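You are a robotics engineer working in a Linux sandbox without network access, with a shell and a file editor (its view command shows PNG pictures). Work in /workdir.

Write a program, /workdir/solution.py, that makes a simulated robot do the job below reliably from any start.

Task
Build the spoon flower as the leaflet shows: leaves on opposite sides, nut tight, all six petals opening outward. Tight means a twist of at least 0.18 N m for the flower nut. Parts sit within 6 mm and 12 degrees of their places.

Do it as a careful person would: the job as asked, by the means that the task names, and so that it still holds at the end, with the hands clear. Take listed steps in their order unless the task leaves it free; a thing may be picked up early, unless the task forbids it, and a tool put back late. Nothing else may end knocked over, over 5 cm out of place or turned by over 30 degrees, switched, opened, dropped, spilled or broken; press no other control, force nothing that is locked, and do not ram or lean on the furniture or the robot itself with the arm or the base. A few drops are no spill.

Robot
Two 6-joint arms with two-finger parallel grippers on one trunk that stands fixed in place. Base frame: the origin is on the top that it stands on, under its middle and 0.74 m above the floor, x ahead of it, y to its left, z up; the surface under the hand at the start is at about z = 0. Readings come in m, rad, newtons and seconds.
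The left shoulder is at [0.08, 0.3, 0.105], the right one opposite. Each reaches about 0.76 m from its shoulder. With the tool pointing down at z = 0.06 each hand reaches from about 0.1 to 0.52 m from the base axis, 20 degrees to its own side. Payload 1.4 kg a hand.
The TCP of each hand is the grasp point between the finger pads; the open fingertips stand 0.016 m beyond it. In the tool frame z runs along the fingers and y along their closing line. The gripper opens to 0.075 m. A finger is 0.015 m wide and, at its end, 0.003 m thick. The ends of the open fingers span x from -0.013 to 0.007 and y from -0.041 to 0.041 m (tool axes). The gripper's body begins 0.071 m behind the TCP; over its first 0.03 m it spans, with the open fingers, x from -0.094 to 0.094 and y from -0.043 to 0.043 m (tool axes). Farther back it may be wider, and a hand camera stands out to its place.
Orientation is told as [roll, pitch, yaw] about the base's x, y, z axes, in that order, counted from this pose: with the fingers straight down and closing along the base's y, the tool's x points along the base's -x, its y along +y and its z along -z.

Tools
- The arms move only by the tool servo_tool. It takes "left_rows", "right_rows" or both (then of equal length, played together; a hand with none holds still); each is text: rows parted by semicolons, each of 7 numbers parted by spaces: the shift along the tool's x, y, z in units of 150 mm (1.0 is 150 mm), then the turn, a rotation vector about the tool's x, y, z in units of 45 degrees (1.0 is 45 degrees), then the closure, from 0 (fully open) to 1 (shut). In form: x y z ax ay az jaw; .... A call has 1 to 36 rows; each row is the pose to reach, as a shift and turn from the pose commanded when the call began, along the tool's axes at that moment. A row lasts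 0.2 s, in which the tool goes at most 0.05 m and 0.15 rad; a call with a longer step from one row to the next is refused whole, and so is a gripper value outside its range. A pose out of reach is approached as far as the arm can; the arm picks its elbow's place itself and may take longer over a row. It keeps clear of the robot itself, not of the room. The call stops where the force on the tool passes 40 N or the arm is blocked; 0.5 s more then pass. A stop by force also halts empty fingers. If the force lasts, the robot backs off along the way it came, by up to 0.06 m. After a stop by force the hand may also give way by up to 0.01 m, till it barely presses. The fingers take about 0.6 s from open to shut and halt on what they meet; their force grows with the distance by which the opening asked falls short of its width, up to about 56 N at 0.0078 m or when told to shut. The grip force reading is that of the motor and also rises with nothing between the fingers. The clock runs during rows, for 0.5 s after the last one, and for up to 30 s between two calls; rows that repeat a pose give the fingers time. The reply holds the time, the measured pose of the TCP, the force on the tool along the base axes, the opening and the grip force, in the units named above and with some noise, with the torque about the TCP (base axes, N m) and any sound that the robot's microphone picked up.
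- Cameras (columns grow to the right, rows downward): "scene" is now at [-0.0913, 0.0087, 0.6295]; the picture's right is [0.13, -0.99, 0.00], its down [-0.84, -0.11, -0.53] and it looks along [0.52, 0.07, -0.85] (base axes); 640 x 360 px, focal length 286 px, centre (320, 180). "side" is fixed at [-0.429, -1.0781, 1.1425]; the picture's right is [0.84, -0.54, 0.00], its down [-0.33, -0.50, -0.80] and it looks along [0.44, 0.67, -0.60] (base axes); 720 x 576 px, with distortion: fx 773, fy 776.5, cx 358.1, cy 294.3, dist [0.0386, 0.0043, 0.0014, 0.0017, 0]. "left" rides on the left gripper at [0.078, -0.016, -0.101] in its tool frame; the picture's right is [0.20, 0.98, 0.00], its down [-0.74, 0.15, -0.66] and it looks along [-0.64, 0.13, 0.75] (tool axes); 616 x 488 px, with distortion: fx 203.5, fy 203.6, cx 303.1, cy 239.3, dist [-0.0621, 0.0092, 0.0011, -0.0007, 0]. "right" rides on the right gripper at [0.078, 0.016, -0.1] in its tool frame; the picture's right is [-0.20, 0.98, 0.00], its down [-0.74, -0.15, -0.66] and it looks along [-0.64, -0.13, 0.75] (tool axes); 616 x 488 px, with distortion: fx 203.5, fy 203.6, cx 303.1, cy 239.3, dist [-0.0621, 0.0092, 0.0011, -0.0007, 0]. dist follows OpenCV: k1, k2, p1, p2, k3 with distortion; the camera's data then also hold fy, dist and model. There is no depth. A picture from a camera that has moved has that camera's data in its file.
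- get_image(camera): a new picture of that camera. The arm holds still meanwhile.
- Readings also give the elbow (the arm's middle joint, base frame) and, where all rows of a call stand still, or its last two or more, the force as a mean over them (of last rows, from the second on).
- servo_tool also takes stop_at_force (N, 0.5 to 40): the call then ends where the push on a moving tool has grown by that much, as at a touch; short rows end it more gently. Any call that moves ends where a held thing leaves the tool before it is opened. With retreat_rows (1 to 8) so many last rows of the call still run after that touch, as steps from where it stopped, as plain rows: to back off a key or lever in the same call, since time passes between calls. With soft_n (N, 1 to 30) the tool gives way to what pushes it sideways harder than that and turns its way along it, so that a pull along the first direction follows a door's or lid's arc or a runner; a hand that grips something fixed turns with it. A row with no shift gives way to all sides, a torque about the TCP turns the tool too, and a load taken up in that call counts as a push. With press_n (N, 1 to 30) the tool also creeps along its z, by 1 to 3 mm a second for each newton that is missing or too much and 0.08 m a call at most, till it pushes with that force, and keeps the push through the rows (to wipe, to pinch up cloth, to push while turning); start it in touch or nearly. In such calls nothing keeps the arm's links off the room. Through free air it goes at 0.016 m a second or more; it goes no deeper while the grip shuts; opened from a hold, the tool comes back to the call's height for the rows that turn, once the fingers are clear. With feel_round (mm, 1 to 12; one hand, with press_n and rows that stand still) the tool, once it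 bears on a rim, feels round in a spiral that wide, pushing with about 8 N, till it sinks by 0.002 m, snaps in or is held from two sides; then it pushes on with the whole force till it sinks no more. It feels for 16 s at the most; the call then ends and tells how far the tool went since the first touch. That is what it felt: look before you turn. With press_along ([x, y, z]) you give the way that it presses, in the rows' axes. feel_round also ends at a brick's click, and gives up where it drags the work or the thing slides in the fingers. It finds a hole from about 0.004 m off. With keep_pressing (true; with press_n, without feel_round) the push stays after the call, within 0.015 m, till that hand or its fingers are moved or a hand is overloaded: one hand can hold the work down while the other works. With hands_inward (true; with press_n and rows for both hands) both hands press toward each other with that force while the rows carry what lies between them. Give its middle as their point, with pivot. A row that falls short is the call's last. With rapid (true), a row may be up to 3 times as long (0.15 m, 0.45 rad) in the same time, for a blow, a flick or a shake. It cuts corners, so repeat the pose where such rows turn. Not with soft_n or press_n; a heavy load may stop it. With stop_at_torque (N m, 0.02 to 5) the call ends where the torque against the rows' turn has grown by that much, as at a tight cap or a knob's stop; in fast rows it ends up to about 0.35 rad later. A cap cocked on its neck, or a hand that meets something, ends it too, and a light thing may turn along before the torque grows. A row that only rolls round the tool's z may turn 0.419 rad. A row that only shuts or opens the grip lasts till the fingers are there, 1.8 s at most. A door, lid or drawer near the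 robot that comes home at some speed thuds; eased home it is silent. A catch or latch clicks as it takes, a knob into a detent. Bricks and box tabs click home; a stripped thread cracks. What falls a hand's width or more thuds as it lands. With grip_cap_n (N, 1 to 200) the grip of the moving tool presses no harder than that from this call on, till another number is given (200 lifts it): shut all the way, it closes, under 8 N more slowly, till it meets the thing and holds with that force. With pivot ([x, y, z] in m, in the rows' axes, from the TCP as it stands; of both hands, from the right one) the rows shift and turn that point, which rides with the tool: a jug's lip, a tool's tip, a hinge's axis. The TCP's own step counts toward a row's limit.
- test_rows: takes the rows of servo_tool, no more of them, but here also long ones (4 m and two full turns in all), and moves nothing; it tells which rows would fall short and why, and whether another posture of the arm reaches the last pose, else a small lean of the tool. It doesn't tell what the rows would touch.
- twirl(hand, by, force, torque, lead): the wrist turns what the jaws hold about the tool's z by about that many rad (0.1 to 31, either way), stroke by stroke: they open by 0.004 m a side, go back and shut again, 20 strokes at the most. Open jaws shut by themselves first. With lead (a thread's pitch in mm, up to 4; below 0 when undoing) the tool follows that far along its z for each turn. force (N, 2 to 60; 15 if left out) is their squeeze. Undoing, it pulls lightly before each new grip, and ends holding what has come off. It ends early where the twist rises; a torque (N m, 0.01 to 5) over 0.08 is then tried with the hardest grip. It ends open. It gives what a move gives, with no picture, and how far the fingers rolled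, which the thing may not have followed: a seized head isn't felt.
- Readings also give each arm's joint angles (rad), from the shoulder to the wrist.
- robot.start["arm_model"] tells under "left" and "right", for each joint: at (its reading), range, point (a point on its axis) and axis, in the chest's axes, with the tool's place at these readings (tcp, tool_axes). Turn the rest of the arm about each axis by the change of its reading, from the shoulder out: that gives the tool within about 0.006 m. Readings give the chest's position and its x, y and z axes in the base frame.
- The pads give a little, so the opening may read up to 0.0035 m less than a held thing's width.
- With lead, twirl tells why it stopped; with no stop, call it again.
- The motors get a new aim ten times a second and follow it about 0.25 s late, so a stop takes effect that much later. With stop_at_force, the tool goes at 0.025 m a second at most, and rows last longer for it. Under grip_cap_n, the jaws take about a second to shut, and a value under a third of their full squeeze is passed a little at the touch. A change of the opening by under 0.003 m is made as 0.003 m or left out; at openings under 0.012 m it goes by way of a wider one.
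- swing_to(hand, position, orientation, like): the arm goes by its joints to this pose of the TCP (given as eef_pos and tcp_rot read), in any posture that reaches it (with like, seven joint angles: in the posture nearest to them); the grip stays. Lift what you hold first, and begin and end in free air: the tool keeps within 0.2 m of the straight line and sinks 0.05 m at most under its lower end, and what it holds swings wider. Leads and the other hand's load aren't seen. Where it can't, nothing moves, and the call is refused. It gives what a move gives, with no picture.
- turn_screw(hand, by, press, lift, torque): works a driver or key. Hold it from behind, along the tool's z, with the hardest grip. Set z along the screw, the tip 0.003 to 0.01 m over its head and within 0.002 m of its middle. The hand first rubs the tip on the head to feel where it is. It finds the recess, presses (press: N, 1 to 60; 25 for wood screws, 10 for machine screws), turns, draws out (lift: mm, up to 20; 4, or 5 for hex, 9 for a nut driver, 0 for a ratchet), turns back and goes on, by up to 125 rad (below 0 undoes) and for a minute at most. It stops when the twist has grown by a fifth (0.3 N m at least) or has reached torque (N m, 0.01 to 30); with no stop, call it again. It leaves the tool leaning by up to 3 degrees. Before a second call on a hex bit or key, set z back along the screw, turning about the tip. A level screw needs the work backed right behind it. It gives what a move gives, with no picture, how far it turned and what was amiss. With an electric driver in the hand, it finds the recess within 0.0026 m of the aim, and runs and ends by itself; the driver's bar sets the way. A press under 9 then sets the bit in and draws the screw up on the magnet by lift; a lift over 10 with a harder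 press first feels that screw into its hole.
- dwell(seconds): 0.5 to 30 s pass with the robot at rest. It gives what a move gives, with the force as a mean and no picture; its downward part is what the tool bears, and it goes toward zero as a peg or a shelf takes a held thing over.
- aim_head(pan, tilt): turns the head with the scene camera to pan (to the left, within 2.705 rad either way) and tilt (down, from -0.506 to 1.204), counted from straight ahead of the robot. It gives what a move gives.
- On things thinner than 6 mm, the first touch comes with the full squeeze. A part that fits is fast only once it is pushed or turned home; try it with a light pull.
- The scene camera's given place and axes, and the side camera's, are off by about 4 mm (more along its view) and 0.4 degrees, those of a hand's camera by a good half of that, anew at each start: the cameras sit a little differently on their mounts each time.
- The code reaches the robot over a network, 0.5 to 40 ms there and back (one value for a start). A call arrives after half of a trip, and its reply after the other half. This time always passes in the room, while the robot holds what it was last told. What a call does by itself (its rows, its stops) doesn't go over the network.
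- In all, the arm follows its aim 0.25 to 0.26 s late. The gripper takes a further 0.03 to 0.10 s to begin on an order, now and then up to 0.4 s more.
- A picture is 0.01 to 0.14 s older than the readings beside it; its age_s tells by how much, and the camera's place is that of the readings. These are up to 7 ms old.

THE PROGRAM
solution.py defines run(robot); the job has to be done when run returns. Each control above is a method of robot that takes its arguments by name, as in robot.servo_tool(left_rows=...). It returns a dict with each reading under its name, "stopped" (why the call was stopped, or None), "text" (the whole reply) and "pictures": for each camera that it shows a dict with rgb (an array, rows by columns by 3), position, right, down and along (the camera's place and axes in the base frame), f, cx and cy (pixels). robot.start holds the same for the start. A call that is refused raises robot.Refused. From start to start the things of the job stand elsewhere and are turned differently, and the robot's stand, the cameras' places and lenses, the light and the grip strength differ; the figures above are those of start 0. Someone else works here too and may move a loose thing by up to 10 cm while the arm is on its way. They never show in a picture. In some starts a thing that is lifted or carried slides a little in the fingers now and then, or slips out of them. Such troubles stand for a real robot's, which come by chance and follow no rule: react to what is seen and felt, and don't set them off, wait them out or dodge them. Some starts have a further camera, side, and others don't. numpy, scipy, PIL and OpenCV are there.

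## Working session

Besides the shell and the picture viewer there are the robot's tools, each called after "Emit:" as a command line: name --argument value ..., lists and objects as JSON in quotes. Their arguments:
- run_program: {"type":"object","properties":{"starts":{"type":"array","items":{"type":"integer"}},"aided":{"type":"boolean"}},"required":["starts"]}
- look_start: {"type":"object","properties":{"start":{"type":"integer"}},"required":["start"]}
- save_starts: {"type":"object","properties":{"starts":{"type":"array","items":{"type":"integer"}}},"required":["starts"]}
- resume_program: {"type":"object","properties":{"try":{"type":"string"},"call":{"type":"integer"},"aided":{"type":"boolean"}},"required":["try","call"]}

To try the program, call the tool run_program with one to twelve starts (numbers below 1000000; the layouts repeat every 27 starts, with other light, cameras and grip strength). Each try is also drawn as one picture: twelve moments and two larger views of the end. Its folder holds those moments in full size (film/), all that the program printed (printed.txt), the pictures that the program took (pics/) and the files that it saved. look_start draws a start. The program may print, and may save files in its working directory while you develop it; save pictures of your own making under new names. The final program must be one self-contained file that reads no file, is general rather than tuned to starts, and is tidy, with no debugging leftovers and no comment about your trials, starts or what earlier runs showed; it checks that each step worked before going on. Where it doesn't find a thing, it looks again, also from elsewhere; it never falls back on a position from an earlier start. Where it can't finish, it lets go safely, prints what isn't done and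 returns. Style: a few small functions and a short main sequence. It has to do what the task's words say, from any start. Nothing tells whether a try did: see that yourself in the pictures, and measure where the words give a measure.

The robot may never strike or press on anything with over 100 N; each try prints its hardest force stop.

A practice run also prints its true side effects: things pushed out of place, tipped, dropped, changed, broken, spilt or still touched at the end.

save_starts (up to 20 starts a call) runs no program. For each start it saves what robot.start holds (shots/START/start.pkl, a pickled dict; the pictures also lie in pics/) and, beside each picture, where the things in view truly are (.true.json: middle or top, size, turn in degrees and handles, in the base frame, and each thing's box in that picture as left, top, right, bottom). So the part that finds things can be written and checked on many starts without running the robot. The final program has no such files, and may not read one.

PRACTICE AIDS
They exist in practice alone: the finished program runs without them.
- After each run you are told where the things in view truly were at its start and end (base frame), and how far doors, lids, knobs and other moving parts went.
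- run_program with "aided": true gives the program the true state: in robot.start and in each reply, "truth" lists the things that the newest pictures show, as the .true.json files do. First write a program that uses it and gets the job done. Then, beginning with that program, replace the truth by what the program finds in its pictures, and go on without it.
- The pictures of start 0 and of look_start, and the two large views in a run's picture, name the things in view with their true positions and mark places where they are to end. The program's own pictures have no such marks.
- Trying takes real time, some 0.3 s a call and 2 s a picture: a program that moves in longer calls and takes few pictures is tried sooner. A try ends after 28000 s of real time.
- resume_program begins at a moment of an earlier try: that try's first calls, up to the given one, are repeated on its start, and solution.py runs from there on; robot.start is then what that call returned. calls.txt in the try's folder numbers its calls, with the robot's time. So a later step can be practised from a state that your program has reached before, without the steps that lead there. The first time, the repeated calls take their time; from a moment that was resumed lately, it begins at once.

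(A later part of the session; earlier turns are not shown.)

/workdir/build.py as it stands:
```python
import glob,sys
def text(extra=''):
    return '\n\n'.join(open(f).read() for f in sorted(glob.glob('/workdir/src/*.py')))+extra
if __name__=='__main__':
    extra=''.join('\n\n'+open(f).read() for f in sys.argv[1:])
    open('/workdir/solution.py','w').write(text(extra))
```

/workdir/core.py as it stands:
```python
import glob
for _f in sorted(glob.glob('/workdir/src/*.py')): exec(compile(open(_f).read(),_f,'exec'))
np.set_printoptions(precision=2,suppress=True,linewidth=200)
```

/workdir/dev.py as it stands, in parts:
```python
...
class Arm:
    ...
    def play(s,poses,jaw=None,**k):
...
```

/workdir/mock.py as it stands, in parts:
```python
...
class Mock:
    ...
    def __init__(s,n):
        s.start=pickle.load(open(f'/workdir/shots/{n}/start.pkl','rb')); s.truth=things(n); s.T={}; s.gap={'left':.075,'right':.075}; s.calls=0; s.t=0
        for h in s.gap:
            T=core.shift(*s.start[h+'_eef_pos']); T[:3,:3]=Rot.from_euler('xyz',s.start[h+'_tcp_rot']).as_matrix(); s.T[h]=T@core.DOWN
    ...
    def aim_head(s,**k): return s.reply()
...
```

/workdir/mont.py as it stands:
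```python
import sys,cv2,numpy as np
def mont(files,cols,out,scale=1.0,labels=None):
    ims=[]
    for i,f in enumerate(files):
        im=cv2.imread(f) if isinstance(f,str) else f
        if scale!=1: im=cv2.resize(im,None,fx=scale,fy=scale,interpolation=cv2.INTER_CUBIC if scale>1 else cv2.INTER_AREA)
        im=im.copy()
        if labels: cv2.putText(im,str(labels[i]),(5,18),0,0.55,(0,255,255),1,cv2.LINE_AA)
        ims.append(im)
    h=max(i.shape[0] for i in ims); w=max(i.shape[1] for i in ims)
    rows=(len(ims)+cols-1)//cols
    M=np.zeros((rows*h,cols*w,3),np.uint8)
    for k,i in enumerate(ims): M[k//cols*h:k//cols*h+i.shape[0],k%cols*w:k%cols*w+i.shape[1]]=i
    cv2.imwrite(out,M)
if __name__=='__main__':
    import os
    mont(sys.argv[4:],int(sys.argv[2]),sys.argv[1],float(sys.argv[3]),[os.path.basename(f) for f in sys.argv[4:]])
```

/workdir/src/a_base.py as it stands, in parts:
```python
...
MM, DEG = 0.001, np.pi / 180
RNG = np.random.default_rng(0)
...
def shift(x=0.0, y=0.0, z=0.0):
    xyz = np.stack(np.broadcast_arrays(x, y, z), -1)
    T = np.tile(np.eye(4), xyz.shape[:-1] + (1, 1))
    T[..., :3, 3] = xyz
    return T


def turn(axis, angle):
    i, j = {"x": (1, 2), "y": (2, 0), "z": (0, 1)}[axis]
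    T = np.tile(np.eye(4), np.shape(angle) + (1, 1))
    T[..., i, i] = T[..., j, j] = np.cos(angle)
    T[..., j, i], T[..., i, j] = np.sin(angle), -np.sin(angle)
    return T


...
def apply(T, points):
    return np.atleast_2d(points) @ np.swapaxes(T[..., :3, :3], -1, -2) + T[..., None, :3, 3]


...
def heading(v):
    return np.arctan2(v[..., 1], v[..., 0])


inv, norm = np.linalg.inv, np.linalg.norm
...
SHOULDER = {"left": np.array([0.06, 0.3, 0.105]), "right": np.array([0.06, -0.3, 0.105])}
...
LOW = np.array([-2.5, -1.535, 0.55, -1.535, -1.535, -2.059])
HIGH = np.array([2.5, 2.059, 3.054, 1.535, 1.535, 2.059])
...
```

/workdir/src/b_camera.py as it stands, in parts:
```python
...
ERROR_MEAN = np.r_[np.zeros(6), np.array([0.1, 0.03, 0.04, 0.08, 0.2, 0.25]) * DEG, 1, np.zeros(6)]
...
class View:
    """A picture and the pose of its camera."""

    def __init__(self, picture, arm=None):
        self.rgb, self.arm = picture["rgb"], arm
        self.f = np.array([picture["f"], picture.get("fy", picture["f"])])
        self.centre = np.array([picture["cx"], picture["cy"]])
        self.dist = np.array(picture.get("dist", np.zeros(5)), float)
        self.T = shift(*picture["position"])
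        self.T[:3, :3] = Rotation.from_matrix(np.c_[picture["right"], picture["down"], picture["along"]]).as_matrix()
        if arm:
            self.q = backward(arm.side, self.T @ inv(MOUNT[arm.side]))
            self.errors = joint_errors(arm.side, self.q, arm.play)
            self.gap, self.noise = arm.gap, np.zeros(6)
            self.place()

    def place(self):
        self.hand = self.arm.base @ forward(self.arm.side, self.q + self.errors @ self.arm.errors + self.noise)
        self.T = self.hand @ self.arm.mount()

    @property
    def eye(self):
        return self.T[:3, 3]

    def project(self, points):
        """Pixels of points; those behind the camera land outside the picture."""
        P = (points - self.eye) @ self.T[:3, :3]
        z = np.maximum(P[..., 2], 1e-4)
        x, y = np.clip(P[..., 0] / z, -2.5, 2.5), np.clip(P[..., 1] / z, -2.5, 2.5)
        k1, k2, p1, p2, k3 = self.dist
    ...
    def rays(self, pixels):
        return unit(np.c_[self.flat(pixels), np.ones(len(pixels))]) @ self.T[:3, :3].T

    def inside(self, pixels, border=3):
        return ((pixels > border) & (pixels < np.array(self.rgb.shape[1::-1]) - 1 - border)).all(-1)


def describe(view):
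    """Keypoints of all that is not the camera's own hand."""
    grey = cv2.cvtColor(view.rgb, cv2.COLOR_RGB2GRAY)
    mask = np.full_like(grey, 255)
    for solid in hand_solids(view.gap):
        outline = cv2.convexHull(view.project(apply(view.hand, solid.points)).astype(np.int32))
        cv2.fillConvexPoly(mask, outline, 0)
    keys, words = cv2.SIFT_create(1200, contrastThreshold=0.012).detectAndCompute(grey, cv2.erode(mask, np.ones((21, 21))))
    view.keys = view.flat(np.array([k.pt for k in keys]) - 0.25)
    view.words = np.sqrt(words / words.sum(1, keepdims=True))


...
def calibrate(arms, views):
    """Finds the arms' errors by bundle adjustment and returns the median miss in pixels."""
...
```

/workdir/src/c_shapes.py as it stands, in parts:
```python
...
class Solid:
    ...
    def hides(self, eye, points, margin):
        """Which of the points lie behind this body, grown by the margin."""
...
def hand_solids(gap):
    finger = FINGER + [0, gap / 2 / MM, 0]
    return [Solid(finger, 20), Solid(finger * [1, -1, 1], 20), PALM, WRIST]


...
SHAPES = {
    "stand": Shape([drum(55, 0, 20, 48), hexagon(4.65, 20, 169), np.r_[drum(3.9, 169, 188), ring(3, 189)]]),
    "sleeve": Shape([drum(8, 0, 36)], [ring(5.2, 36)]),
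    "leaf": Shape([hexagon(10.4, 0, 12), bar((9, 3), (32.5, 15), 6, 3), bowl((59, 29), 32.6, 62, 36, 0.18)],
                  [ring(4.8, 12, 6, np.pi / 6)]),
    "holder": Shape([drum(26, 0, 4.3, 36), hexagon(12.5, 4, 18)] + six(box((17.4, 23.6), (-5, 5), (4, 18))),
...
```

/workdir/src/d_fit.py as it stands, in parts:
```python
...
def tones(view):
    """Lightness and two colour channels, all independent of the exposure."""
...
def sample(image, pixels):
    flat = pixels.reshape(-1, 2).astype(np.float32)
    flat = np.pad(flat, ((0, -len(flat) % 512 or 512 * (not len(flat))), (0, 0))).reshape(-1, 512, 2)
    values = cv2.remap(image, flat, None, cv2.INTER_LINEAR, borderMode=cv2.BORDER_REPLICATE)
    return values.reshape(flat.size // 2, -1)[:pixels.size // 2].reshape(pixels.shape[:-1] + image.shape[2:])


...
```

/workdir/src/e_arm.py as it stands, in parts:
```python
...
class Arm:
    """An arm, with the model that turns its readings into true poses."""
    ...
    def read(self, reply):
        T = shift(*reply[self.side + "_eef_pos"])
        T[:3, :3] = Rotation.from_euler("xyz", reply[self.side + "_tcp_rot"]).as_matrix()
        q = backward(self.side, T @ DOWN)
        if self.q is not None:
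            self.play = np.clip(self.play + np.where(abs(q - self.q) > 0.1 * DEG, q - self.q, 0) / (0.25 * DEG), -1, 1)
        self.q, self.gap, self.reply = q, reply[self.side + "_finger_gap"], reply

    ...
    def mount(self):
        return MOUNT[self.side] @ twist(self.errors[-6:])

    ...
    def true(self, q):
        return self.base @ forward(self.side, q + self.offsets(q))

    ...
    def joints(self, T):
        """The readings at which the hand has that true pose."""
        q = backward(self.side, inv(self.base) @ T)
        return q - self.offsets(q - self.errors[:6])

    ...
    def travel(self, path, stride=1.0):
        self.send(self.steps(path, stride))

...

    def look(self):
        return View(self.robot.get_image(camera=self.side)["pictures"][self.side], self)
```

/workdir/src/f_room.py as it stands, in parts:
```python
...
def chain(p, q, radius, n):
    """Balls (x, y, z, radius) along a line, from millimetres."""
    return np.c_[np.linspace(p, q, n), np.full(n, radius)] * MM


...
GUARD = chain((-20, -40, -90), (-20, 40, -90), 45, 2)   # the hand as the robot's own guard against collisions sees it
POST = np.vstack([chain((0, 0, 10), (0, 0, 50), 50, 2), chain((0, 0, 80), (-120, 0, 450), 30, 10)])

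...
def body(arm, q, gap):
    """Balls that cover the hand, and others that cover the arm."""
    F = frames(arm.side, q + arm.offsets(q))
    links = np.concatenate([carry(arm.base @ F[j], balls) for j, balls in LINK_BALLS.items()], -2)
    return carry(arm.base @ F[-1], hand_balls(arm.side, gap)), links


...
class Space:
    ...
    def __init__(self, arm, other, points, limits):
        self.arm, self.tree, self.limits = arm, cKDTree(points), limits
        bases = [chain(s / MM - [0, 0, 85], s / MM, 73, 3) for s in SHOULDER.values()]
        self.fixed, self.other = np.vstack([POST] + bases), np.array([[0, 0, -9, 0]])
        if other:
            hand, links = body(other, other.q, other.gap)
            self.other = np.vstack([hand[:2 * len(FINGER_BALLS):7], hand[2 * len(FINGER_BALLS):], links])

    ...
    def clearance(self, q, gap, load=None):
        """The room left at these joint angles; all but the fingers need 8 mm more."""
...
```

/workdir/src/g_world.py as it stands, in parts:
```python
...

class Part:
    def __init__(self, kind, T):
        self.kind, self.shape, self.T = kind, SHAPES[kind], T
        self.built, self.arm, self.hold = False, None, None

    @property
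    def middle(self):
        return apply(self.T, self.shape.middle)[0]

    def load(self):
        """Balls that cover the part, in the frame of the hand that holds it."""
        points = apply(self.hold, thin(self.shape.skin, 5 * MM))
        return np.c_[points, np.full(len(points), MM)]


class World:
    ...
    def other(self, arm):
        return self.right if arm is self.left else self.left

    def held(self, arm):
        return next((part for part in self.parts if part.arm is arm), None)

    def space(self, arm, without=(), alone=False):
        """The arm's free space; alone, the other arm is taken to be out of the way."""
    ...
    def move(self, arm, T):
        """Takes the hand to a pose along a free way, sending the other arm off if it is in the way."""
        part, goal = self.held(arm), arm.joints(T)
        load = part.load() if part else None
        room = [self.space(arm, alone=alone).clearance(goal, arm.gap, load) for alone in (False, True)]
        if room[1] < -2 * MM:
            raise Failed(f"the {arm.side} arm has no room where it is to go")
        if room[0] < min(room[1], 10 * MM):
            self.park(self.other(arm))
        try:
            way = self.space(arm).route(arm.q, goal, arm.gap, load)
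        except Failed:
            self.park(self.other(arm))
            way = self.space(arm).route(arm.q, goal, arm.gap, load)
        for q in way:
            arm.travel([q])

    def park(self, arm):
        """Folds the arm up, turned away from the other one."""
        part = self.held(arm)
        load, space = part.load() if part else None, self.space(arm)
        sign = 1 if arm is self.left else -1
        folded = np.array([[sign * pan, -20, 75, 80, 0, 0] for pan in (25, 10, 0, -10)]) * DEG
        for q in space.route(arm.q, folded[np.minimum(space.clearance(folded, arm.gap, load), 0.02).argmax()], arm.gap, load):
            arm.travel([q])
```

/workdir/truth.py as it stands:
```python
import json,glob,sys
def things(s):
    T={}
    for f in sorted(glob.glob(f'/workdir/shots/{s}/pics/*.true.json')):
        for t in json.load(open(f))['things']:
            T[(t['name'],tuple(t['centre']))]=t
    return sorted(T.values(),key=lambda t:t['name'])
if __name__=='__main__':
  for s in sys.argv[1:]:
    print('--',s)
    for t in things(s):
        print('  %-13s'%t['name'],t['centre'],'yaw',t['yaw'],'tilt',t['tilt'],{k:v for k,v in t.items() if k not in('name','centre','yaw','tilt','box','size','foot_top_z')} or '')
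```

View /workdir/v/a.png

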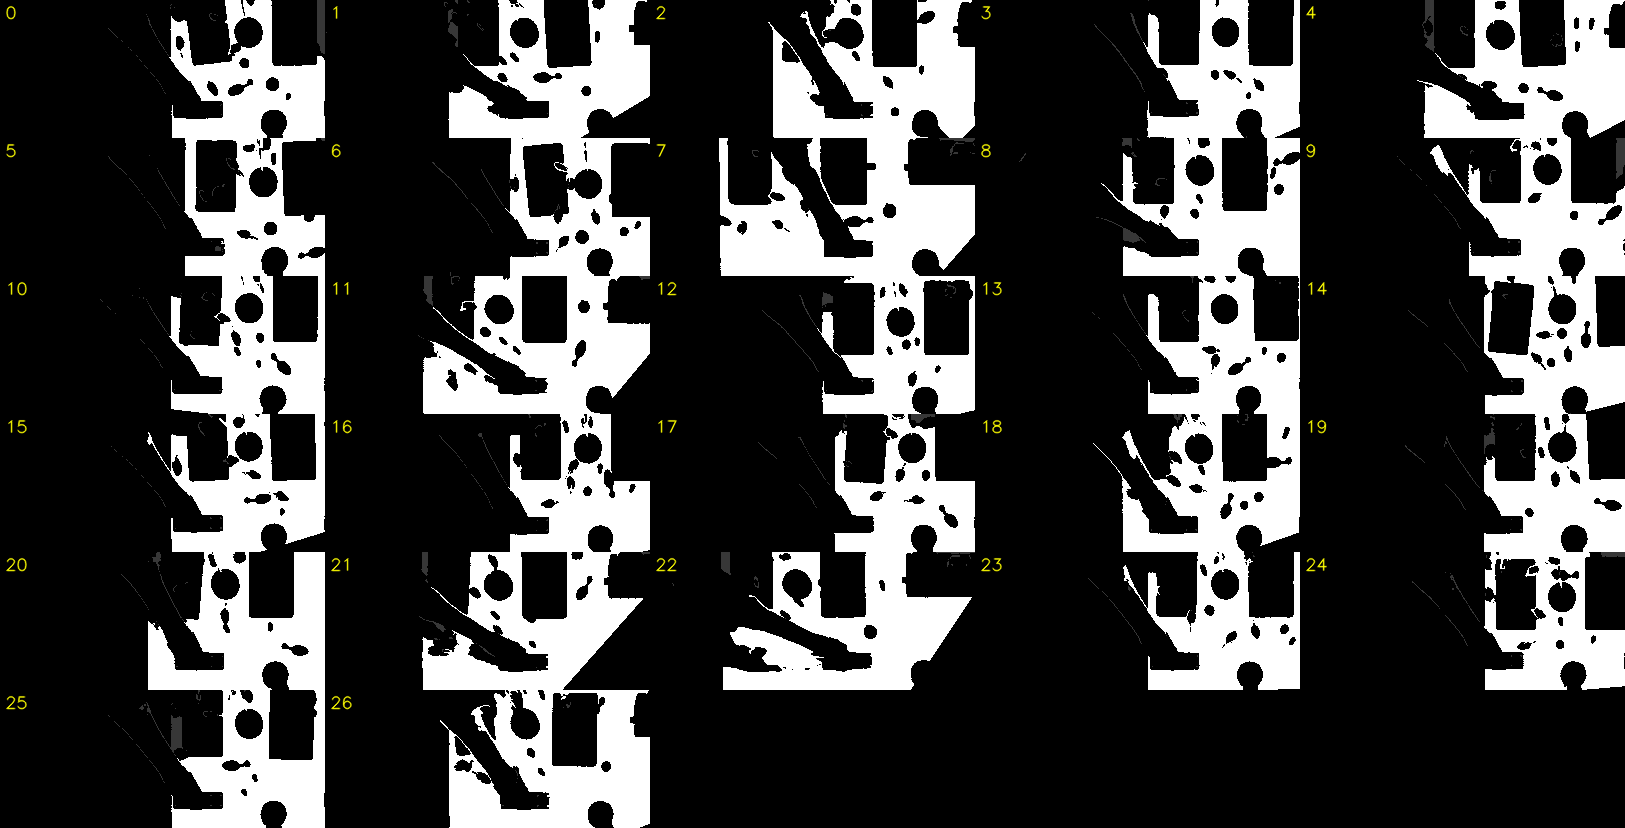

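```bash
cd /workdir; python3 - <<'E'
import re
p='src/b_camera.py'; s=open(p).read()
s=s.replace('''    def __init__(self, picture, arm=None):
        self.rgb, self.arm = picture["rgb"], arm
''','''    def __init__(self, picture, arm, robot_balls):
        self.rgb, self.arm = picture["rgb"], arm
''')
s=s.replace('''            self.place()

    def place(self):''','''            self.place()
        self.open = self.past_robot(robot_balls)

    def past_robot(self, balls):
        """The mask of the pixels in which the robot is not in the way."""
        rows, columns = np.mgrid[2:self.rgb.shape[0]:4, 2:self.rgb.shape[1]:4]
        reach = balls[:, :3] - self.eye
        ahead = self.rays(np.c_[columns.ravel(), rows.ravel()]) @ reach.T
        free = (ahead < np.sqrt(np.maximum((reach ** 2).sum(1) - balls[:, 3] ** 2, 0))).all(1)
        mask = cv2.resize(free.reshape(rows.shape).astype(np.uint8), self.rgb.shape[1::-1])
        for solid in hand_solids(self.gap) if self.arm else []:
            cv2.fillConvexPoly(mask, cv2.convexHull(self.project(apply(self.hand, solid.points)).astype(np.int32)), 0)
        return cv2.erode(mask, np.ones((7, 7)), borderValue=0)

    def place(self):''')
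s=s.replace('''    """Keypoints of all that is not the camera's own hand."""
    grey = cv2.cvtColor(view.rgb, cv2.COLOR_RGB2GRAY)
    mask = np.full_like(grey, 255)
    for solid in hand_solids(view.gap):
        outline = cv2.convexHull(view.project(apply(view.hand, solid.points)).astype(np.int32))
        cv2.fillConvexPoly(mask, outline, 0)
    keys, words = cv2.SIFT_create(1200, contrastThreshold=0.012).detectAndCompute(grey, cv2.erode(mask, np.ones((21, 21))))
''','''    """Keypoints of all that is not the robot."""
    grey, mask = cv2.cvtColor(view.rgb, cv2.COLOR_RGB2GRAY), cv2.erode(view.open, np.ones((15, 15)))
    keys, words = cv2.SIFT_create(1200, contrastThreshold=0.012).detectAndCompute(grey, mask)
''')
s=s.replace('''    def inside(self, pixels, border=3):
        return ((pixels > border) & (pixels < np.array(self.rgb.shape[1::-1]) - 1 - border)).all(-1)
''','''    def inside(self, pixels, border=3):
        return ((pixels > border) & (pixels < np.array(self.rgb.shape[1::-1]) - 1 - border)).all(-1)

    def shows(self, pixels):
        return sample(self.open, pixels) > 0
''')
open(p,'w').write(s)
p='src/e_arm.py'; s=open(p).read()
s=s[:s.index('\n    def look(self):')]
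open(p,'w').write(s)
p='src/f_room.py'; s=open(p).read()
s=s.replace('''POST = np.vstack([chain((0, 0, 10), (0, 0, 50), 50, 2), chain((0, 0, 80), (-120, 0, 450), 30, 10)])''','''TRUNK = np.vstack([chain((0, 0, 10), (0, 0, 50), 50, 2), chain((0, 0, 80), (-120, 0, 450), 30, 10)]
                  + [chain(s / MM - [0, 0, 85], s / MM, 73, 3) for s in SHOULDER.values()])''')
s=s.replace('''        bases = [chain(s / MM - [0, 0, 85], s / MM, 73, 3) for s in SHOULDER.values()]
        self.fixed, self.other = np.vstack([POST] + bases), np.array([[0, 0, -9, 0]])
''','''        self.other = np.array([[0, 0, -9, 0]])
''').replace('self.fixed','TRUNK')
open(p,'w').write(s)
p='src/g_world.py'; s=open(p).read()
s=s.replace('''    def held(self, arm):''','''    def look(self, arm=None):
        """A picture by the arm's camera, or else by the head's."""
        camera, balls = arm.side if arm else "scene", [TRUNK]
        for each in self.arms:
            hand, links = body(each, each.q, each.gap)
            balls += [links + [0, 0, 0, 10 * MM]] + ([] if each is arm else [hand + [0, 0, 0, 3 * MM]])
        return View(self.robot.get_image(camera=camera)["pictures"][camera], arm, np.vstack(balls))

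    def held(self, arm):''')
s=s.replace('''        part, goal = self.held(arm), arm.joints(T)
''','''        part, goal = self.held(arm), arm.joints(T)
''')
s=s.replace('''        sign = 1 if arm is self.left else -1
        folded = np.array([[sign * pan, -20, 75, 80, 0, 0] for pan in (25, 10, 0, -10)]) * DEG
''','''        folded = FOLDED + np.outer([25, 10, 0, -10], [DEG if arm is self.left else -DEG, 0, 0, 0, 0, 0])
''').replace('class Part:','FOLDED = np.array([0, -20, 75, 80, 0, 0]) * DEG\n\n\nclass Part:')
open(p,'w').write(s)
E
cat > src/j_survey.py <<'E'
# ---------------------------------------------------------------- looking over the bench

def grid(x, y, z, pitch):
    return np.stack(np.meshgrid(*[np.arange(a, b + pitch / 2, pitch) for a, b in (x, y, z)], indexing="ij"), -1)


def bench_end(view):
    """The y of the bench's left end."""
    cells = grid((-0.05, 0.5), (-0.2, 1.1), (0, 0), 4 * MM)[:, :, 0]
    pixels = view.project(cells)
    tone, shown = sample(tones(view), pixels), view.shows(pixels)
    usual = np.median(tone[shown & (abs(cells) < 0.2).all(-1)], 0)
    bare = shown & (abs(tone - usual) < [0.55, 0.1, 0.15]).all(-1)
    label = cv2.connectedComponents(bare.astype(np.uint8))[1]
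    bare &= np.bincount(label.ravel())[label] > 400
    return cells[0, np.flatnonzero(bare.sum(0) > 8)[-1], 1]


def lookouts(world, arm, targets, count):
    """Hand poses, high over the bench, that together show the targets well."""
    q = RNG.uniform(LOW + 0.15, HIGH - 0.15, (60000, 6))
    hand = arm.true(q)
    camera = hand @ arm.mount()
    good = np.flatnonzero((camera[:, 2, 2] < -0.55) & (camera[:, 2, 3] < 0.34) & (hand[:, 2, 3] > 0.16) & (camera[:, 2, 3] > 0.16)
                          & (hand[:, 0, 3] > 0.1))[:1500]
    good = good[world.space(arm).clearance(q[good], arm.gap) > 15 * MM]
    P = apply(inv(camera[good]), targets)
    worth = (abs(P[..., :2]) < [1.3, 1.05] * P[..., 2:]).all(-1) * camera[good, 2:3, 3] / norm(P, axis=-1) ** 3
    for solid in hand_solids(arm.gap):
        worth *= ~solid.hides(arm.mount()[:3, 3], apply(arm.mount(), P.reshape(-1, 3)), 5 * MM).reshape(worth.shape)
    chosen = []
    for _ in range(count):
        chosen.append(np.log(2 + worth[chosen].sum(0) + worth).sum(1).argmax())
        worth[(abs(q[good] - q[good[chosen[-1]]]).max(1) < 0.6) & ~np.isin(np.arange(len(good)), chosen)] = 0
    return hand[good[sorted(chosen, key=lambda i: q[good[i], 5])]]


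def tour(world, counts):
    """Pictures of the work place by both hands' cameras."""
    targets = grid((0.05, 0.62), (world.end - 0.76, world.end), (0, 0), 0.04).reshape(-1, 3)
    views = []
    for arm, count in zip(world.arms, counts):
        world.park(world.other(arm))
        for T in lookouts(world, arm, targets, count):
            world.move(arm, T)
            views.append(world.look(arm))
    return views


def wake(world):
    """Lifts both hands, finds the bench's end and takes all that stands on the bench to be tall."""
    for arm in world.arms:
        arm.travel([FOLDED + [arm.q[0], 0, 0, 0, 0, 0]])
    world.robot.aim_head(pan=0.4, tilt=1.05)
    world.end = bench_end(world.look())
    world.limits[1, 1] = world.end + 0.08
    world.clutter = np.vstack([grid((0.26, 0.54), (-0.8, 1), (0.195, 0.195), 0.01).reshape(-1, 3),
                               grid((0.54, 0.8), (-0.8, 1), (0.2, 0.28), 0.01).reshape(-1, 3)])
E
cat > x1.py <<'E'
import pickle,time
def run(robot):
    rec=[]; truth={}; gi=robot.get_image; init=View.__init__
    class R:
        def __getattr__(s,k): return getattr(robot,k)
        def get_image(s,**k):
            r=gi(**k)
            for t in r.get('truth',[]): truth[t['name'],tuple(t['centre'])]=t
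            return r
    def hook(s,p,a,b):
        init(s,p,a,b); rec.append((dict(p,rgb=cv2.imencode('.png',p['rgb'])[1]),a and (a.side,a.play.copy(),a.gap),b))
    View.__init__=hook
    t=time.time(); w=World(R()); wake(w); V=tour(w,(13,9)); w.park(w.right)
    pickle.dump((rec,list(truth.values()),w.end),open('survey.pkl','wb')); print(round(w.end,3),round(time.time()-t))
E
python3 build.py x1.py; mkdir -p /tmp/m; cd /tmp/m; PYTHONPATH=/workdir python3 /workdir/mock.py 5;  PYTHONPATH=/workdir python3 /workdir/mock.py 7
```

```text
Traceback (most recent call last):
  File "/workdir/mock.py", line 5, in <module>
    import core
  File "/workdir/core.py", line 2, in <module>
    for _f in sorted(glob.glob('/workdir/src/*.py')): exec(compile(open(_f).read(),_f,'exec'))
                                                      ~~~~^^^^^^^^^^^^^^^^^^^^^^^^^^^^^^^^^^^^
  File "/workdir/src/a_base.py", line 5, in <module>
    import cv2
ModuleNotFoundError: No module named 'cv2'
Traceback (most recent call last):
  File "/workdir/mock.py", line 5, in <module>
    import core
  File "/workdir/core.py", line 2, in <module>
    for _f in sorted(glob.glob('/workdir/src/*.py')): exec(compile(open(_f).read(),_f,'exec'))
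                                                      ~~~~^^^^^^^^^^^^^^^^^^^^^^^^^^^^^^^^^^^^
  File "/workdir/src/a_base.py", line 5, in <module>
    import cv2
ModuleNotFoundError: No module named 'cv2'
```

```bash
cd /tmp/m; for s in 5 7 22; do python3 /workdir/mock.py $s; done
```

```text
0.356 3
calls 35 sim 66.60000000000001 real 3.106095552444458
0.816 3
calls 39 sim 69.80000000000001 real 2.9703171253204346
0.804 3
calls 37 sim 62.20000000000002 real 2.8408918380737305
```

Emit:
run_program --starts '[2,5]' --aided true

```text
start 2: the program ran to its end; ended at 89 s after 63 calls; force stops 0; side effects: none; picture: runs/037_start2/film.png
truly, at the start (base frame, m): stem sleeve middle [0.263, 0.263, 0.018], turned -123.0 degrees; stem sleeve middle [0.5, 0.005, 0.008], turned 63.0 degrees; stem sleeve middle [0.209, 0.01, 0.018], turned -18.0 degrees; spoon leaf middle [0.416, 0.004, 0.014], turned -65.0 degrees; spoon leaf middle [0.374, 0.14, 0.028], turned 46.0 degrees; petal holder middle [0.585, -0.001, 0.009], turned -58.0 degrees; centre disc middle [0.459, 0.269, 0.004], turned -127.0 degrees; spoon petal middle [0.204, 0.441, 0.003], turned -2.0 degrees; spoon petal middle [0.182, 0.355, 0.003], turned 180.0 degrees; spoon petal middle [0.496, 0.365, 0.008], turned -34.0 degrees; spoon petal middle [0.107, 0.435, 0.003], turned -131.0 degrees; spoon petal middle [0.346, 0.38, 0.018], turned -73.0 degrees; spoon petal middle [0.176, 0.149, 0.003], turned -144.0 degrees; flower nut middle [0.047, 0.114, 0.013], turned -120.0 degrees; roller guard middle [0.368, -0.33, 0.106], turned -90.0 degrees; shaft nut middle [0.368, -0.33, 0.082], turned -90.0 degrees
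truly, at the end (base frame, m): stem sleeve middle [0.263, 0.263, 0.018], turned -123.0 degrees; stem sleeve middle [0.5, 0.005, 0.008], turned 63.0 degrees; stem sleeve middle [0.209, 0.01, 0.018], turned -18.0 degrees; spoon leaf middle [0.416, 0.004, 0.014], turned -65.0 degrees; spoon leaf middle [0.374, 0.14, 0.028], turned 46.0 degrees; petal holder middle [0.585, -0.001, 0.009], turned -58.0 degrees; centre disc middle [0.459, 0.269, 0.004], turned -127.0 degrees; spoon petal middle [0.204, 0.441, 0.003], turned -2.0 degrees; spoon petal middle [0.182, 0.355, 0.003], turned 180.0 degrees; spoon petal middle [0.496, 0.365, 0.008], turned -34.0 degrees; spoon petal middle [0.107, 0.435, 0.003], turned -131.0 degrees; spoon petal middle [0.346, 0.38, 0.018], turned -73.0 degrees; spoon petal middle [0.176, 0.149, 0.003], turned -144.0 degrees; flower nut middle [0.047, 0.114, 0.013], turned -120.0 degrees; guard nut middle [0.368, -0.378, 0.108], turned -90.0 degrees; roller guard middle [0.368, -0.33, 0.106], turned -90.0 degrees
0.604 42

start 5: the program ran to its end; ended at 74 s after 59 calls; force stops 0; side effects: none; picture: runs/037_start5/film.png
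truly, at the start (base frame, m): stem sleeve middle [0.391, 0.005, 0.018], turned 129.0 degrees; stem sleeve middle [0.465, -0.168, 0.028], turned -35.0 degrees; stem sleeve middle [0.45, -0.246, 0.018], turned -89.0 degrees; spoon leaf middle [0.032, -0.143, 0.012], turned -78.0 degrees; spoon leaf middle [0.224, -0.27, 0.012], turned -177.0 degrees; petal holder middle [0.132, 0.017, 0.009], turned 83.0 degrees; centre disc middle [0.175, -0.134, 0.01], turned -61.0 degrees; spoon petal middle [0.365, 0.153, 0.011], turned 43.0 degrees; spoon petal middle [0.28, 0.209, 0.013], turned 133.0 degrees; spoon petal middle [0.103, 0.108, 0.003], turned 72.0 degrees; spoon petal middle [0.441, 0.085, 0.003], turned 89.0 degrees; spoon petal middle [0.26, 0.276, 0.013], turned -137.0 degrees; spoon petal middle [0.045, 0.196, 0.049], turned -175.0 degrees; flower nut middle [0.454, 0.031, 0.013], turned 98.0 degrees; petal board middle [0.335, 0.232, 0.012], turned -91.0 degrees; spool nut middle [0.33, -0.45, 0.098], turned -90.0 degrees
truly, at the end (base frame, m): stem sleeve middle [0.391, 0.005, 0.018], turned 129.0 degrees; stem sleeve middle [0.465, -0.168, 0.028], turned -35.0 degrees; stem sleeve middle [0.45, -0.246, 0.018], turned -89.0 degrees; spoon leaf middle [0.032, -0.143, 0.012], turned -78.0 degrees; spoon leaf middle [0.224, -0.27, 0.012], turned -177.0 degrees; petal holder middle [0.132, 0.017, 0.009], turned 83.0 degrees; centre disc middle [0.175, -0.134, 0.01], turned -61.0 degrees; spoon petal middle [0.365, 0.153, 0.011], turned 43.0 degrees; spoon petal middle [0.28, 0.209, 0.013], turned 133.0 degrees; spoon petal middle [0.103, 0.108, 0.003], turned 72.0 degrees; spoon petal middle [0.441, 0.085, 0.003], turned 89.0 degrees; spoon petal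 middle [0.26, 0.276, 0.013], turned -137.0 degrees; spoon petal middle [0.045, 0.196, 0.049], turned -175.0 degrees; flower nut middle [0.454, 0.031, 0.013], turned 98.0 degrees; spool nut middle [0.33, -0.45, 0.098], turned -90.0 degrees; wire spool middle [0.33, -0.45, 0.068], turned -90.0 degrees
0.36 41
```

```bash
cd /workdir; cat > data.py <<'E'
"""offline replay of survey records"""
from core import *
import pickle,glob,os,time
NAME={'stem sleeve':'sleeve','spoon leaf':'leaf','petal holder':'holder','centre disc':'disc','flower nut':'nut','spoon petal':'petal'}
def truth_pose(t):
    k=NAME[t['name']]; return k,shift(*t['centre'])@turn('z',t['yaw']*DEG)@turn('y',t['tilt']*DEG)@shift(*-SHAPES[k].middle)
def world():
    w=World.__new__(World); w.robot=None; w.arms=[]
    for side in('left','right'):
        a=Arm.__new__(Arm); a.side=side; a.errors,a.base,a.play,a.gap,a.bias=ERROR_MEAN.copy(),np.eye(4),np.zeros(6),0.075,np.zeros(6); a.q=FOLDED+[0.4 if side=='left' else -0.4,0,0,0,0,0]; w.arms.append(a)
    w.left,w.right=w.arms; w.parts=[]; w.stand=None; w.limits=np.array([[-0.35,-0.8,-1],[0.9,0.9,2]]); w.clutter=np.array([[0,0,-1.]]); return w
def load(s,cal=True):
    f=sorted(glob.glob(f'/workdir/runs/*_start{s}/survey.pkl'))[-1]; rec,truth,end=pickle.load(open(f,'rb')); w=world(); w.end=end; w.limits[1,1]=end+0.08; V=[]
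    for p,a,b in rec:
        arm=None
        if a: arm=getattr(w,a[0]); arm.play,arm.gap=a[1:]
        V.append(View(dict(p,rgb=cv2.imdecode(p['rgb'],1)),arm,b))
    w.scene=V.pop(0); c=f[:-10]+'cal.pkl'
    if cal:
        if not os.path.exists(c):
            e,P=calibrate(w.arms,V); pickle.dump((e,P,[a.errors for a in w.arms],[v.noise for v in V]),open(c,'wb'))
        w.miss,w.points,E,N=pickle.load(open(c,'rb'))
        for a,e in zip(w.arms,E): a.errors=e
        for v,n in zip(V,N): v.noise=n; v.place()
    return w,V,truth
E
cat > t13.py <<'E'
from data import *
from mont import mont
import sys
ims=[]
for s in map(int,sys.argv[1:]):
    t=time.time(); w,V,truth=load(s); print(s,w.miss,len(w.points),time.time()-t,[t['name'] for t in truth if t['name'] not in NAME])
    G=grid((-0.06,0.7),(w.end-0.85,w.end+0.05),(0.008,0.008),0.001)[::-1,::-1,0]; S=[]
    for v in V:
        px=v.project(G); im=sample(v.rgb,px).astype(np.float16); im[~v.shows(px)|(norm(G-v.eye,axis=-1)>0.5)]=np.nan; S.append(im)
    S=np.sort(np.array(S),0); n=(S[...,:1]==S[...,:1]).sum(0); M=np.nan_to_num(np.take_along_axis(S,(n//2)[None].clip(max=len(S)-1),0)[0]); ims.append(M[...,::-1].astype(np.uint8))
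    print(np.array([np.r_[v.eye,v.T[2,2]] for v in V]).T)
mont(ims,2,'v/b.png')
mont([(v.rgb*(0.5+0.5*v.open[...,None]))[...,::-1].astype(np.uint8) for v in V],6,'v/a.png',0.5)
E
python3 t13.py 2 5
```

```text
2 0.2045253267588397 749 5.3041205406188965 ['roller guard', 'guard nut', 'flower stand', 'stem parts board', 'spool nut', 'wire spool']
[[ 0.18  0.18  0.16  0.02  0.15  0.14  0.15  0.05  0.17  0.17  0.09  0.09  0.09  0.22  0.22  0.37  0.21  0.21  0.13  0.13  0.09  0.12]
 [ 0.22  0.22  0.4   0.09  0.13  0.14  0.39  0.47  0.11  0.12  0.44  0.44  0.44 -0.24 -0.24 -0.11  0.02  0.03  0.18  0.18  0.08 -0.22]
 [ 0.33  0.34  0.33  0.25  0.31  0.31  0.27  0.28  0.29  0.29  0.34  0.33  0.33  0.29  0.29  0.33  0.29  0.28  0.29  0.29  0.29  0.33]
 [-0.91 -0.91 -0.87 -0.64 -0.65 -0.67 -0.57 -0.58 -0.96 -0.96 -0.61 -0.61 -0.6  -0.9  -0.89 -0.61 -0.7  -0.68 -0.66 -0.65 -0.61 -0.68]]
5 0.1789021238600074 651 6.919068336486816 ['spool nut', 'wire spool', 'flower stand', 'stem parts board', 'petal board']
[[ 0.16  0.17  0.17  0.17  0.15  0.15  0.18  0.18  0.18  0.18  0.18  0.18  0.18  0.22  0.16  0.16  0.16  0.11  0.11  0.11  0.04  0.11]
 [-0.05 -0.06 -0.06 -0.06  0.13  0.14  0.13  0.13  0.13  0.13  0.13  0.13  0.13 -0.31 -0.04 -0.04 -0.42 -0.17 -0.17 -0.17 -0.22 -0.09]
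 [ 0.34  0.34  0.34  0.34  0.32  0.32  0.29  0.29  0.29  0.29  0.29  0.29  0.29  0.28  0.31  0.31  0.32  0.3   0.3   0.3   0.26  0.31]
 [-0.92 -0.93 -0.93 -0.93 -0.75 -0.74 -0.97 -0.97 -0.97 -0.97 -0.97 -0.97 -0.97 -0.81 -0.98 -0.98 -0.67 -0.86 -0.85 -0.85 -0.62 -0.7 ]]
```

View /workdir/v/b.png

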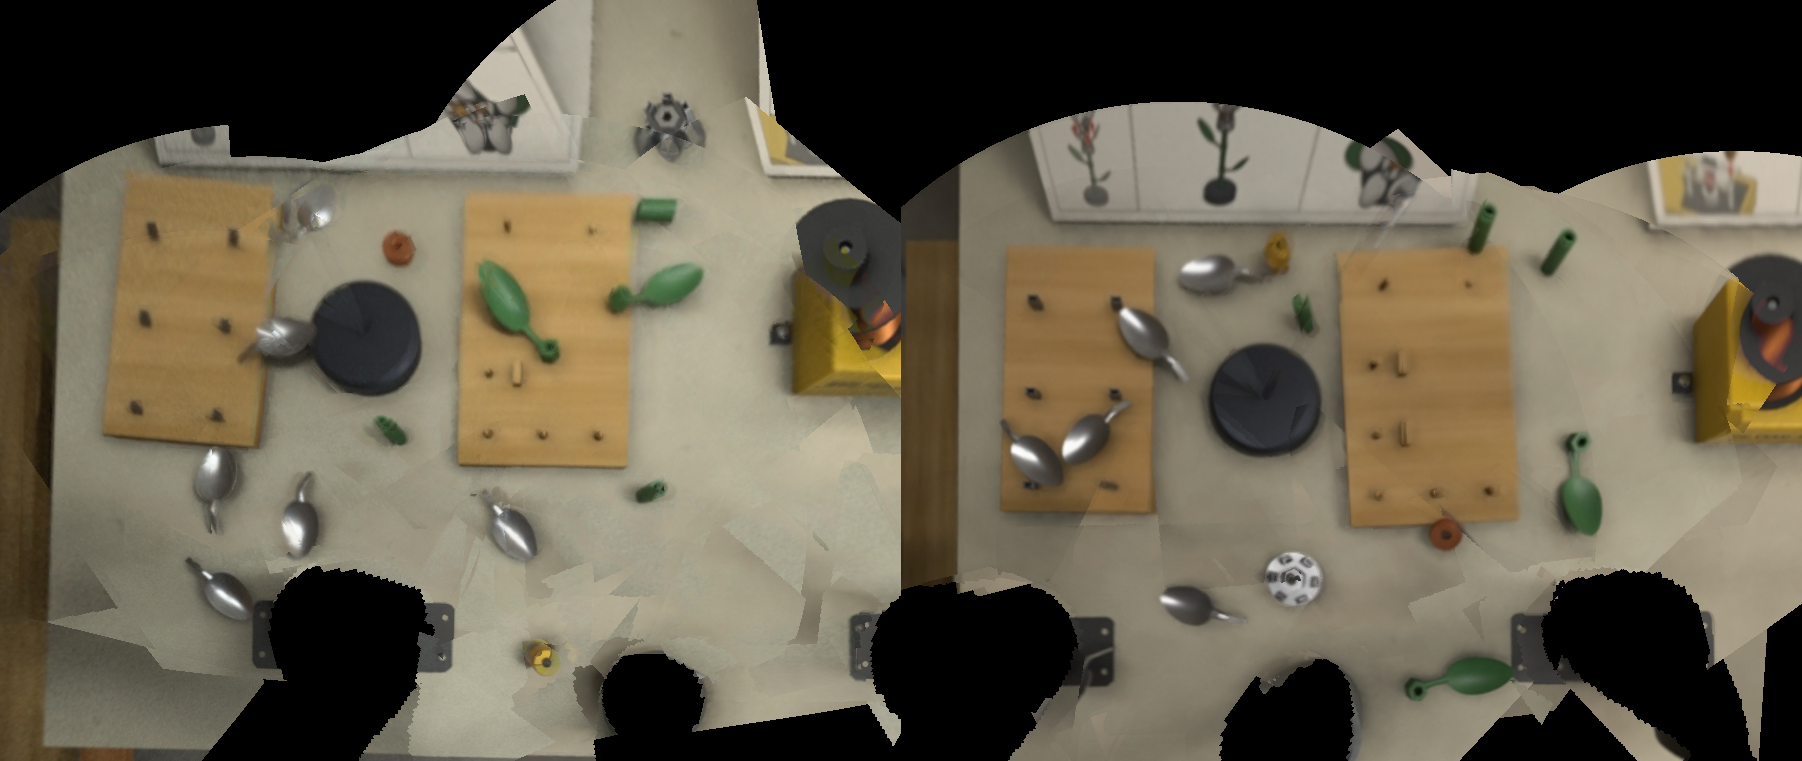

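View /workdir/v/a.png

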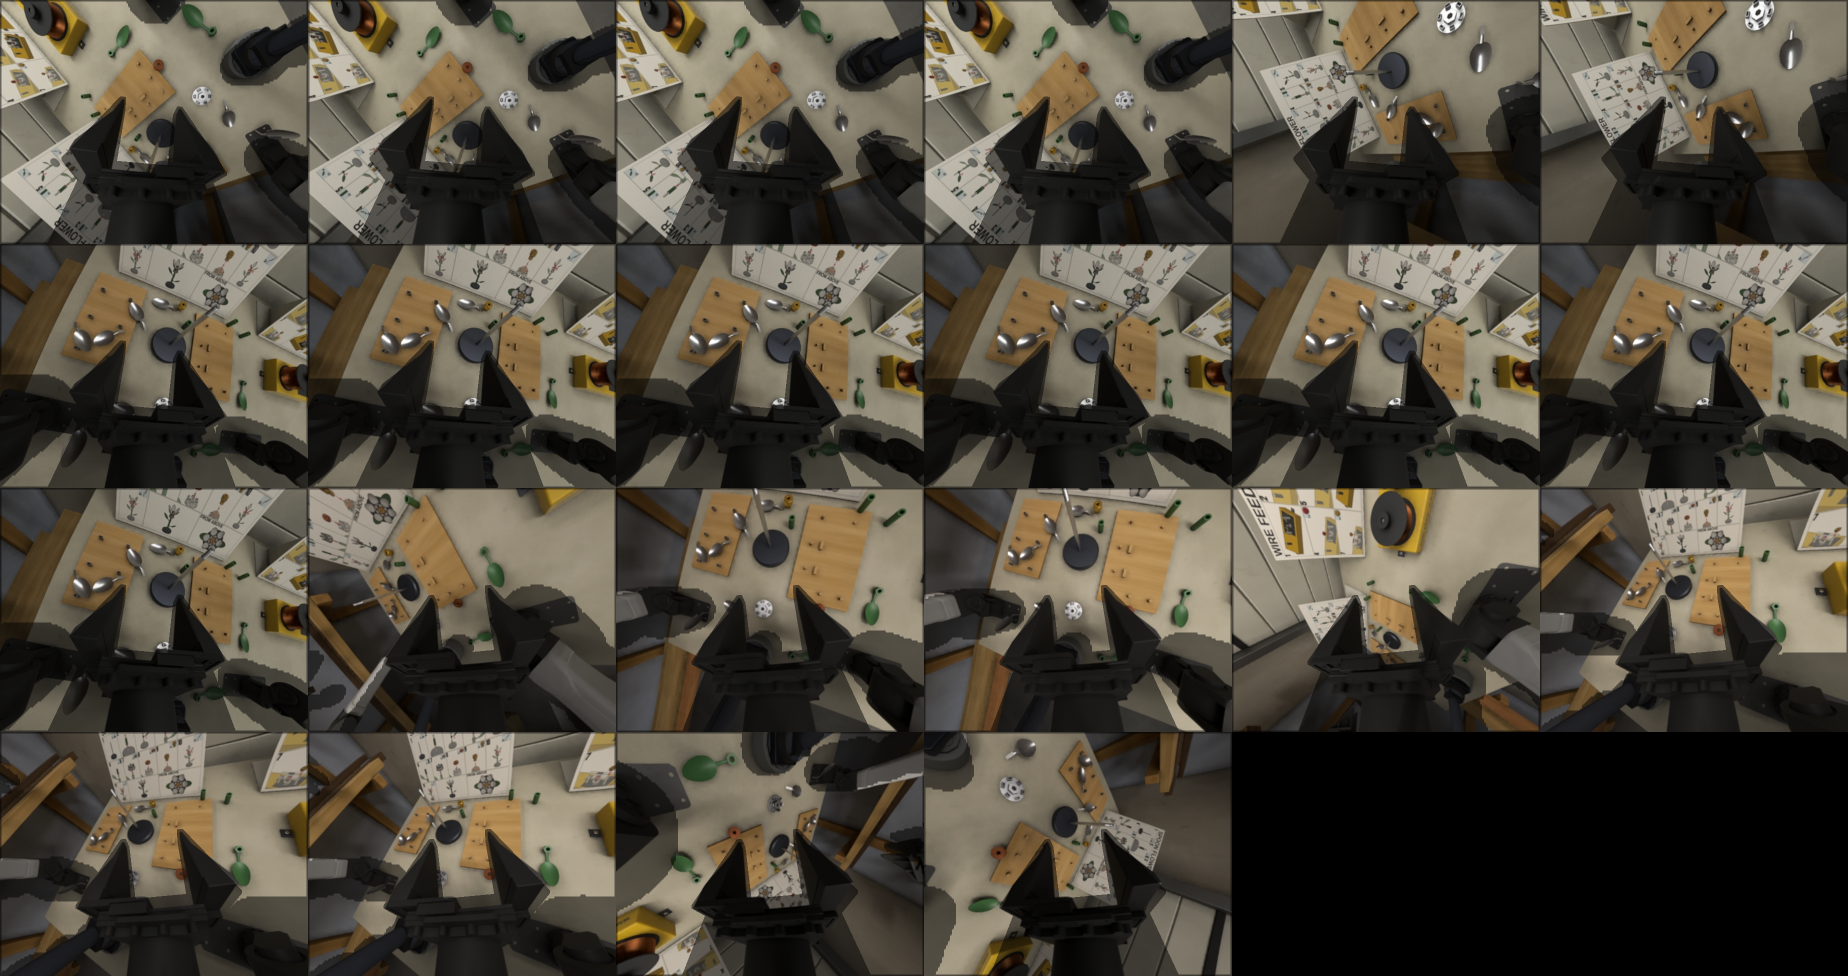

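```bash
cd /workdir; python3 - <<'E'
p='src/j_survey.py'; s=open(p).read()
a=s.index('def lookouts'); b=s.index('def tour')
s=s[:a]+'''def lookouts(world, arm, targets, count, covered):
    """Hand poses that show the targets from near by, above all those that are little covered so far."""
    q = RNG.uniform(LOW + 0.15, HIGH - 0.15, (150000, 6))
    q[:, 0] = heading(targets[RNG.integers(len(targets), size=len(q))] - SHOULDER[arm.side]) + RNG.normal(0, 0.2, len(q))
    hand = arm.true(q)
    camera = hand @ arm.mount()
    good = np.flatnonzero((camera[:, 2, 2] < -0.55) & (abs(camera[:, 2, 3] - 0.27) < 0.09) & (hand[:, 2, 3] > 0.16)
                          & (abs(camera[:, :2, 3] - targets[:, :2].mean(0)) < [0.35, 0.55]).all(1))[:2500]
    good = good[world.space(arm).clearance(q[good], arm.gap) > 15 * MM]
    q, hand, camera = q[good], hand[good], camera[good]
    P = apply(inv(camera), targets)
    worth = (abs(P[..., :2]) < [1.3, 1.05] * P[..., 2:]).all(-1) * camera[:, 2:3, 3] / np.maximum(norm(P, axis=-1), 0.28) ** 5
    for solid in hand_solids(arm.gap):
        worth *= ~solid.hides(arm.mount()[:3, 3], apply(arm.mount(), P.reshape(-1, 3)), 5 * MM).reshape(worth.shape)
    chosen = []
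    for _ in range(count):
        best = np.log(20 + covered + worth).sum(1).argmax()
        chosen.append(best)
        covered += worth[best]
        worth[norm(camera[:, :3, 3] - camera[best, :3, 3], axis=1) < 0.08] *= 0.2
    return hand[sorted(chosen, key=lambda i: q[i, 5])]


'''+s[b:]
s=s.replace('''    views = []
    for arm, count in zip(world.arms, counts):''','''    views, covered = [], np.zeros(len(targets))
    for arm, count in zip(world.arms[::-1], counts):''').replace('targets, count):\n            world.move','targets, count, covered):\n            world.move')
s=s.replace('grid((0.05, 0.62), (world.end - 0.76, world.end), (0, 0), 0.04)','grid((0.02, 0.62), (world.end - 0.76, world.end), (0, 0), 0.05)')
open(p,'w').write(s)
p='src/g_world.py'; s=open(p).read()
s=s.replace('"scene", [TRUNK]','"scene", [np.minimum(TRUNK, [9, 9, 9, 45 * MM])]')
open(p,'w').write(s)
E
sed -i 's/tour(w,(13,9)); w.park(w.right)/tour(w,(10,14))/' x1.py
cat > t14.py <<'E'
from data import *
for end in (0.36,0.81):
    w=world(); w.end=end; w.limits[1,1]=end+.08
    w.clutter = np.vstack([grid((0.26, 0.54), (-0.8, 1), (0.195, 0.195), 0.01).reshape(-1, 3),grid((0.54, 0.8), (-0.8, 1), (0.2, 0.28), 0.01).reshape(-1, 3)])
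    w.left.q[0]=0.17
    T=grid((0.02,0.62),(end-.76,end),(0,0),0.05); cov=np.zeros(T.size//3)
    for a,n in ((w.right,10),(w.left,14)):
        t=time.time(); H=lookouts(w,a,T.reshape(-1,3),n,cov); C=H@a.mount(); print(time.time()-t); print(np.c_[C[:,:3,3]*100,C[:,2,2]*100,a.joints(H)/DEG].T.round().astype(int))
    print(cov.reshape(T.shape[:2])[::-2,::-1].round().astype(int))
E
python3 t14.py
```

```text
1.0464262962341309
[[ 20  20  19  18   4  10  35  12   2  33]
 [-11   8 -32 -20   9 -13  -9  -4 -13  14]
 [ 30  28  29  28  26  27  35  29  27  35]
 [-99 -84 -69 -87 -71 -68 -82 -86 -73 -74]
 [ 87  89  51  83  73  33  14  47  63  46]
 [-15  25 -30 -14  17 -38   8 -21 -53  22]
 [125  69 123 123  83 119  73 113 128  67]
 [ 68  68  71  76  49  77  76  71  74  44]
 [ 46  20  43  43 -20   0 -11  -9   3   3]
 [-94 -86 -53 -49  63  74  83  95  99 108]]
0.8995339870452881
[[   9   32   29   18    7    1    3   15   15   35   45   23   46   27]
 [ -14   10   -9   22    1   -7   13   16    2   31   10   14   21   -5]
 [  30   35   35   34   28   27   28   27   27   35   36   29   35   27]
 [ -84  -81  -79  -69  -83  -68  -65  -77  -82  -80  -62  -99  -73  -79]
 [ -71  -18  -43   49  -62  -79  -69  -86  -92  -24  -44  -78  -31  -77]
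 [   6  -11   29  -61   -1   14  -14   -3   23    3   23  -13   10   13]
 [  94   93   44  126   96   79  101  109   94   92   54  127   76   87]
 [  45   72   78   68   77   67   79   77   74   64   64   75   59   58]
 [   3   -1    7   37    9    1    2  -38  -61  -42  -10  -47  -10   -8]
 [-109 -108  -89  -78  -70  -69  -40   32   50   77   93   94  105  105]]
[[  44   59   61  116  122  119  173  132  120  103   67   63   49   43   41   32]
 [ 108  126  203  237  244  296  264  227  208  197  161  143  127   93   67   54]
 [ 162  152  259  339  360  421  378  332  375  326  290  257  209  180  104   92]
 [ 163  257  406  630  688  517  641  859  774  804  752  551  361  377  204  132]
 [ 127  212  450  670  828  790 1066  935 1171 1138  897  664  634  433  355  198]
 [ 104  207  379  572  685  868  918  870  848 1020  910  903  727  336  169   95]
 [  84  103  191  244  261  373  606  638  751  605  565  684  445  263  174   98]]
0.725193977355957
[[  22   32   15   41   27   22   30   13    9    2]
 [  15   13   10    0    5    7   -3    3   16   13]
 [  30   35   28   34   28   33   35   30   32   27]
 [ -96  -74  -78  -56  -57  -58  -69  -60  -64  -78]
 [  87   75   97   57   77   86   69   61   69   78]
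 [  35   37   14   32   15   23   22   27   29   27]
 [  56   48   91   44   82   71   56   57   59   63]
 [  75   50   41   65   43   43   77   73   47   76]
 [  26   28   22   11   13   39   21  -34  -21   -4]
 [-108 -107 -100  -86  -84  -83  -71   27   72   79]]
0.9859127998352051
[[  23   23   35   14   12   26   35   17   15    2   12    6   29   17]
 [  65   34   15   73   17   33   46   60   31   68   55   46   62   45]
 [  28   28   36   29   29   36   35   25   28   26   28   28   35   30]
 [ -81  -88  -77  -96  -81  -76  -75  -66  -58  -56  -56  -79  -85  -99]
 [  81   64   -4   96    7   44   50   84   74   82   52   34   33    7]
 [   0  -57   -9   38  -50  -15   21   27  -31   35   -4  -44   13  -41]
 [  99  139   91   65  130  108   61   63  129   45   92  130   79  133]
 [  56   62   64   66   76   62   75   73   75   79   69   69   59   79]
 [   1   21    5   50   27   51   35   22   62   -2   -2  -25  -31  -36]
 [-104  -97  -93  -73  -64  -56  -47  -20  -18   53   63   85   99  108]]
[[ 20  20  31  52  59  65  63  68  76  62  66  78  70  77  39  14]
 [ 60  86  93 105 128 144 112 130 147 160 134 150 161 171 133  46]
 [111 124 179 152 182 200 242 262 279 294 208 267 258 283 282 232]
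 [177 254 331 388 395 426 378 395 453 498 515 517 582 638 711 373]
 [351 525 668 753 635 650 620 545 505 674 655 725 702 836 932 701]
 [320 366 531 584 446 467 529 510 545 371 472 601 674 868 699 609]
 [181 267 171 207 224 266 271 295 234 268 293 434 529 372 223 210]]
```

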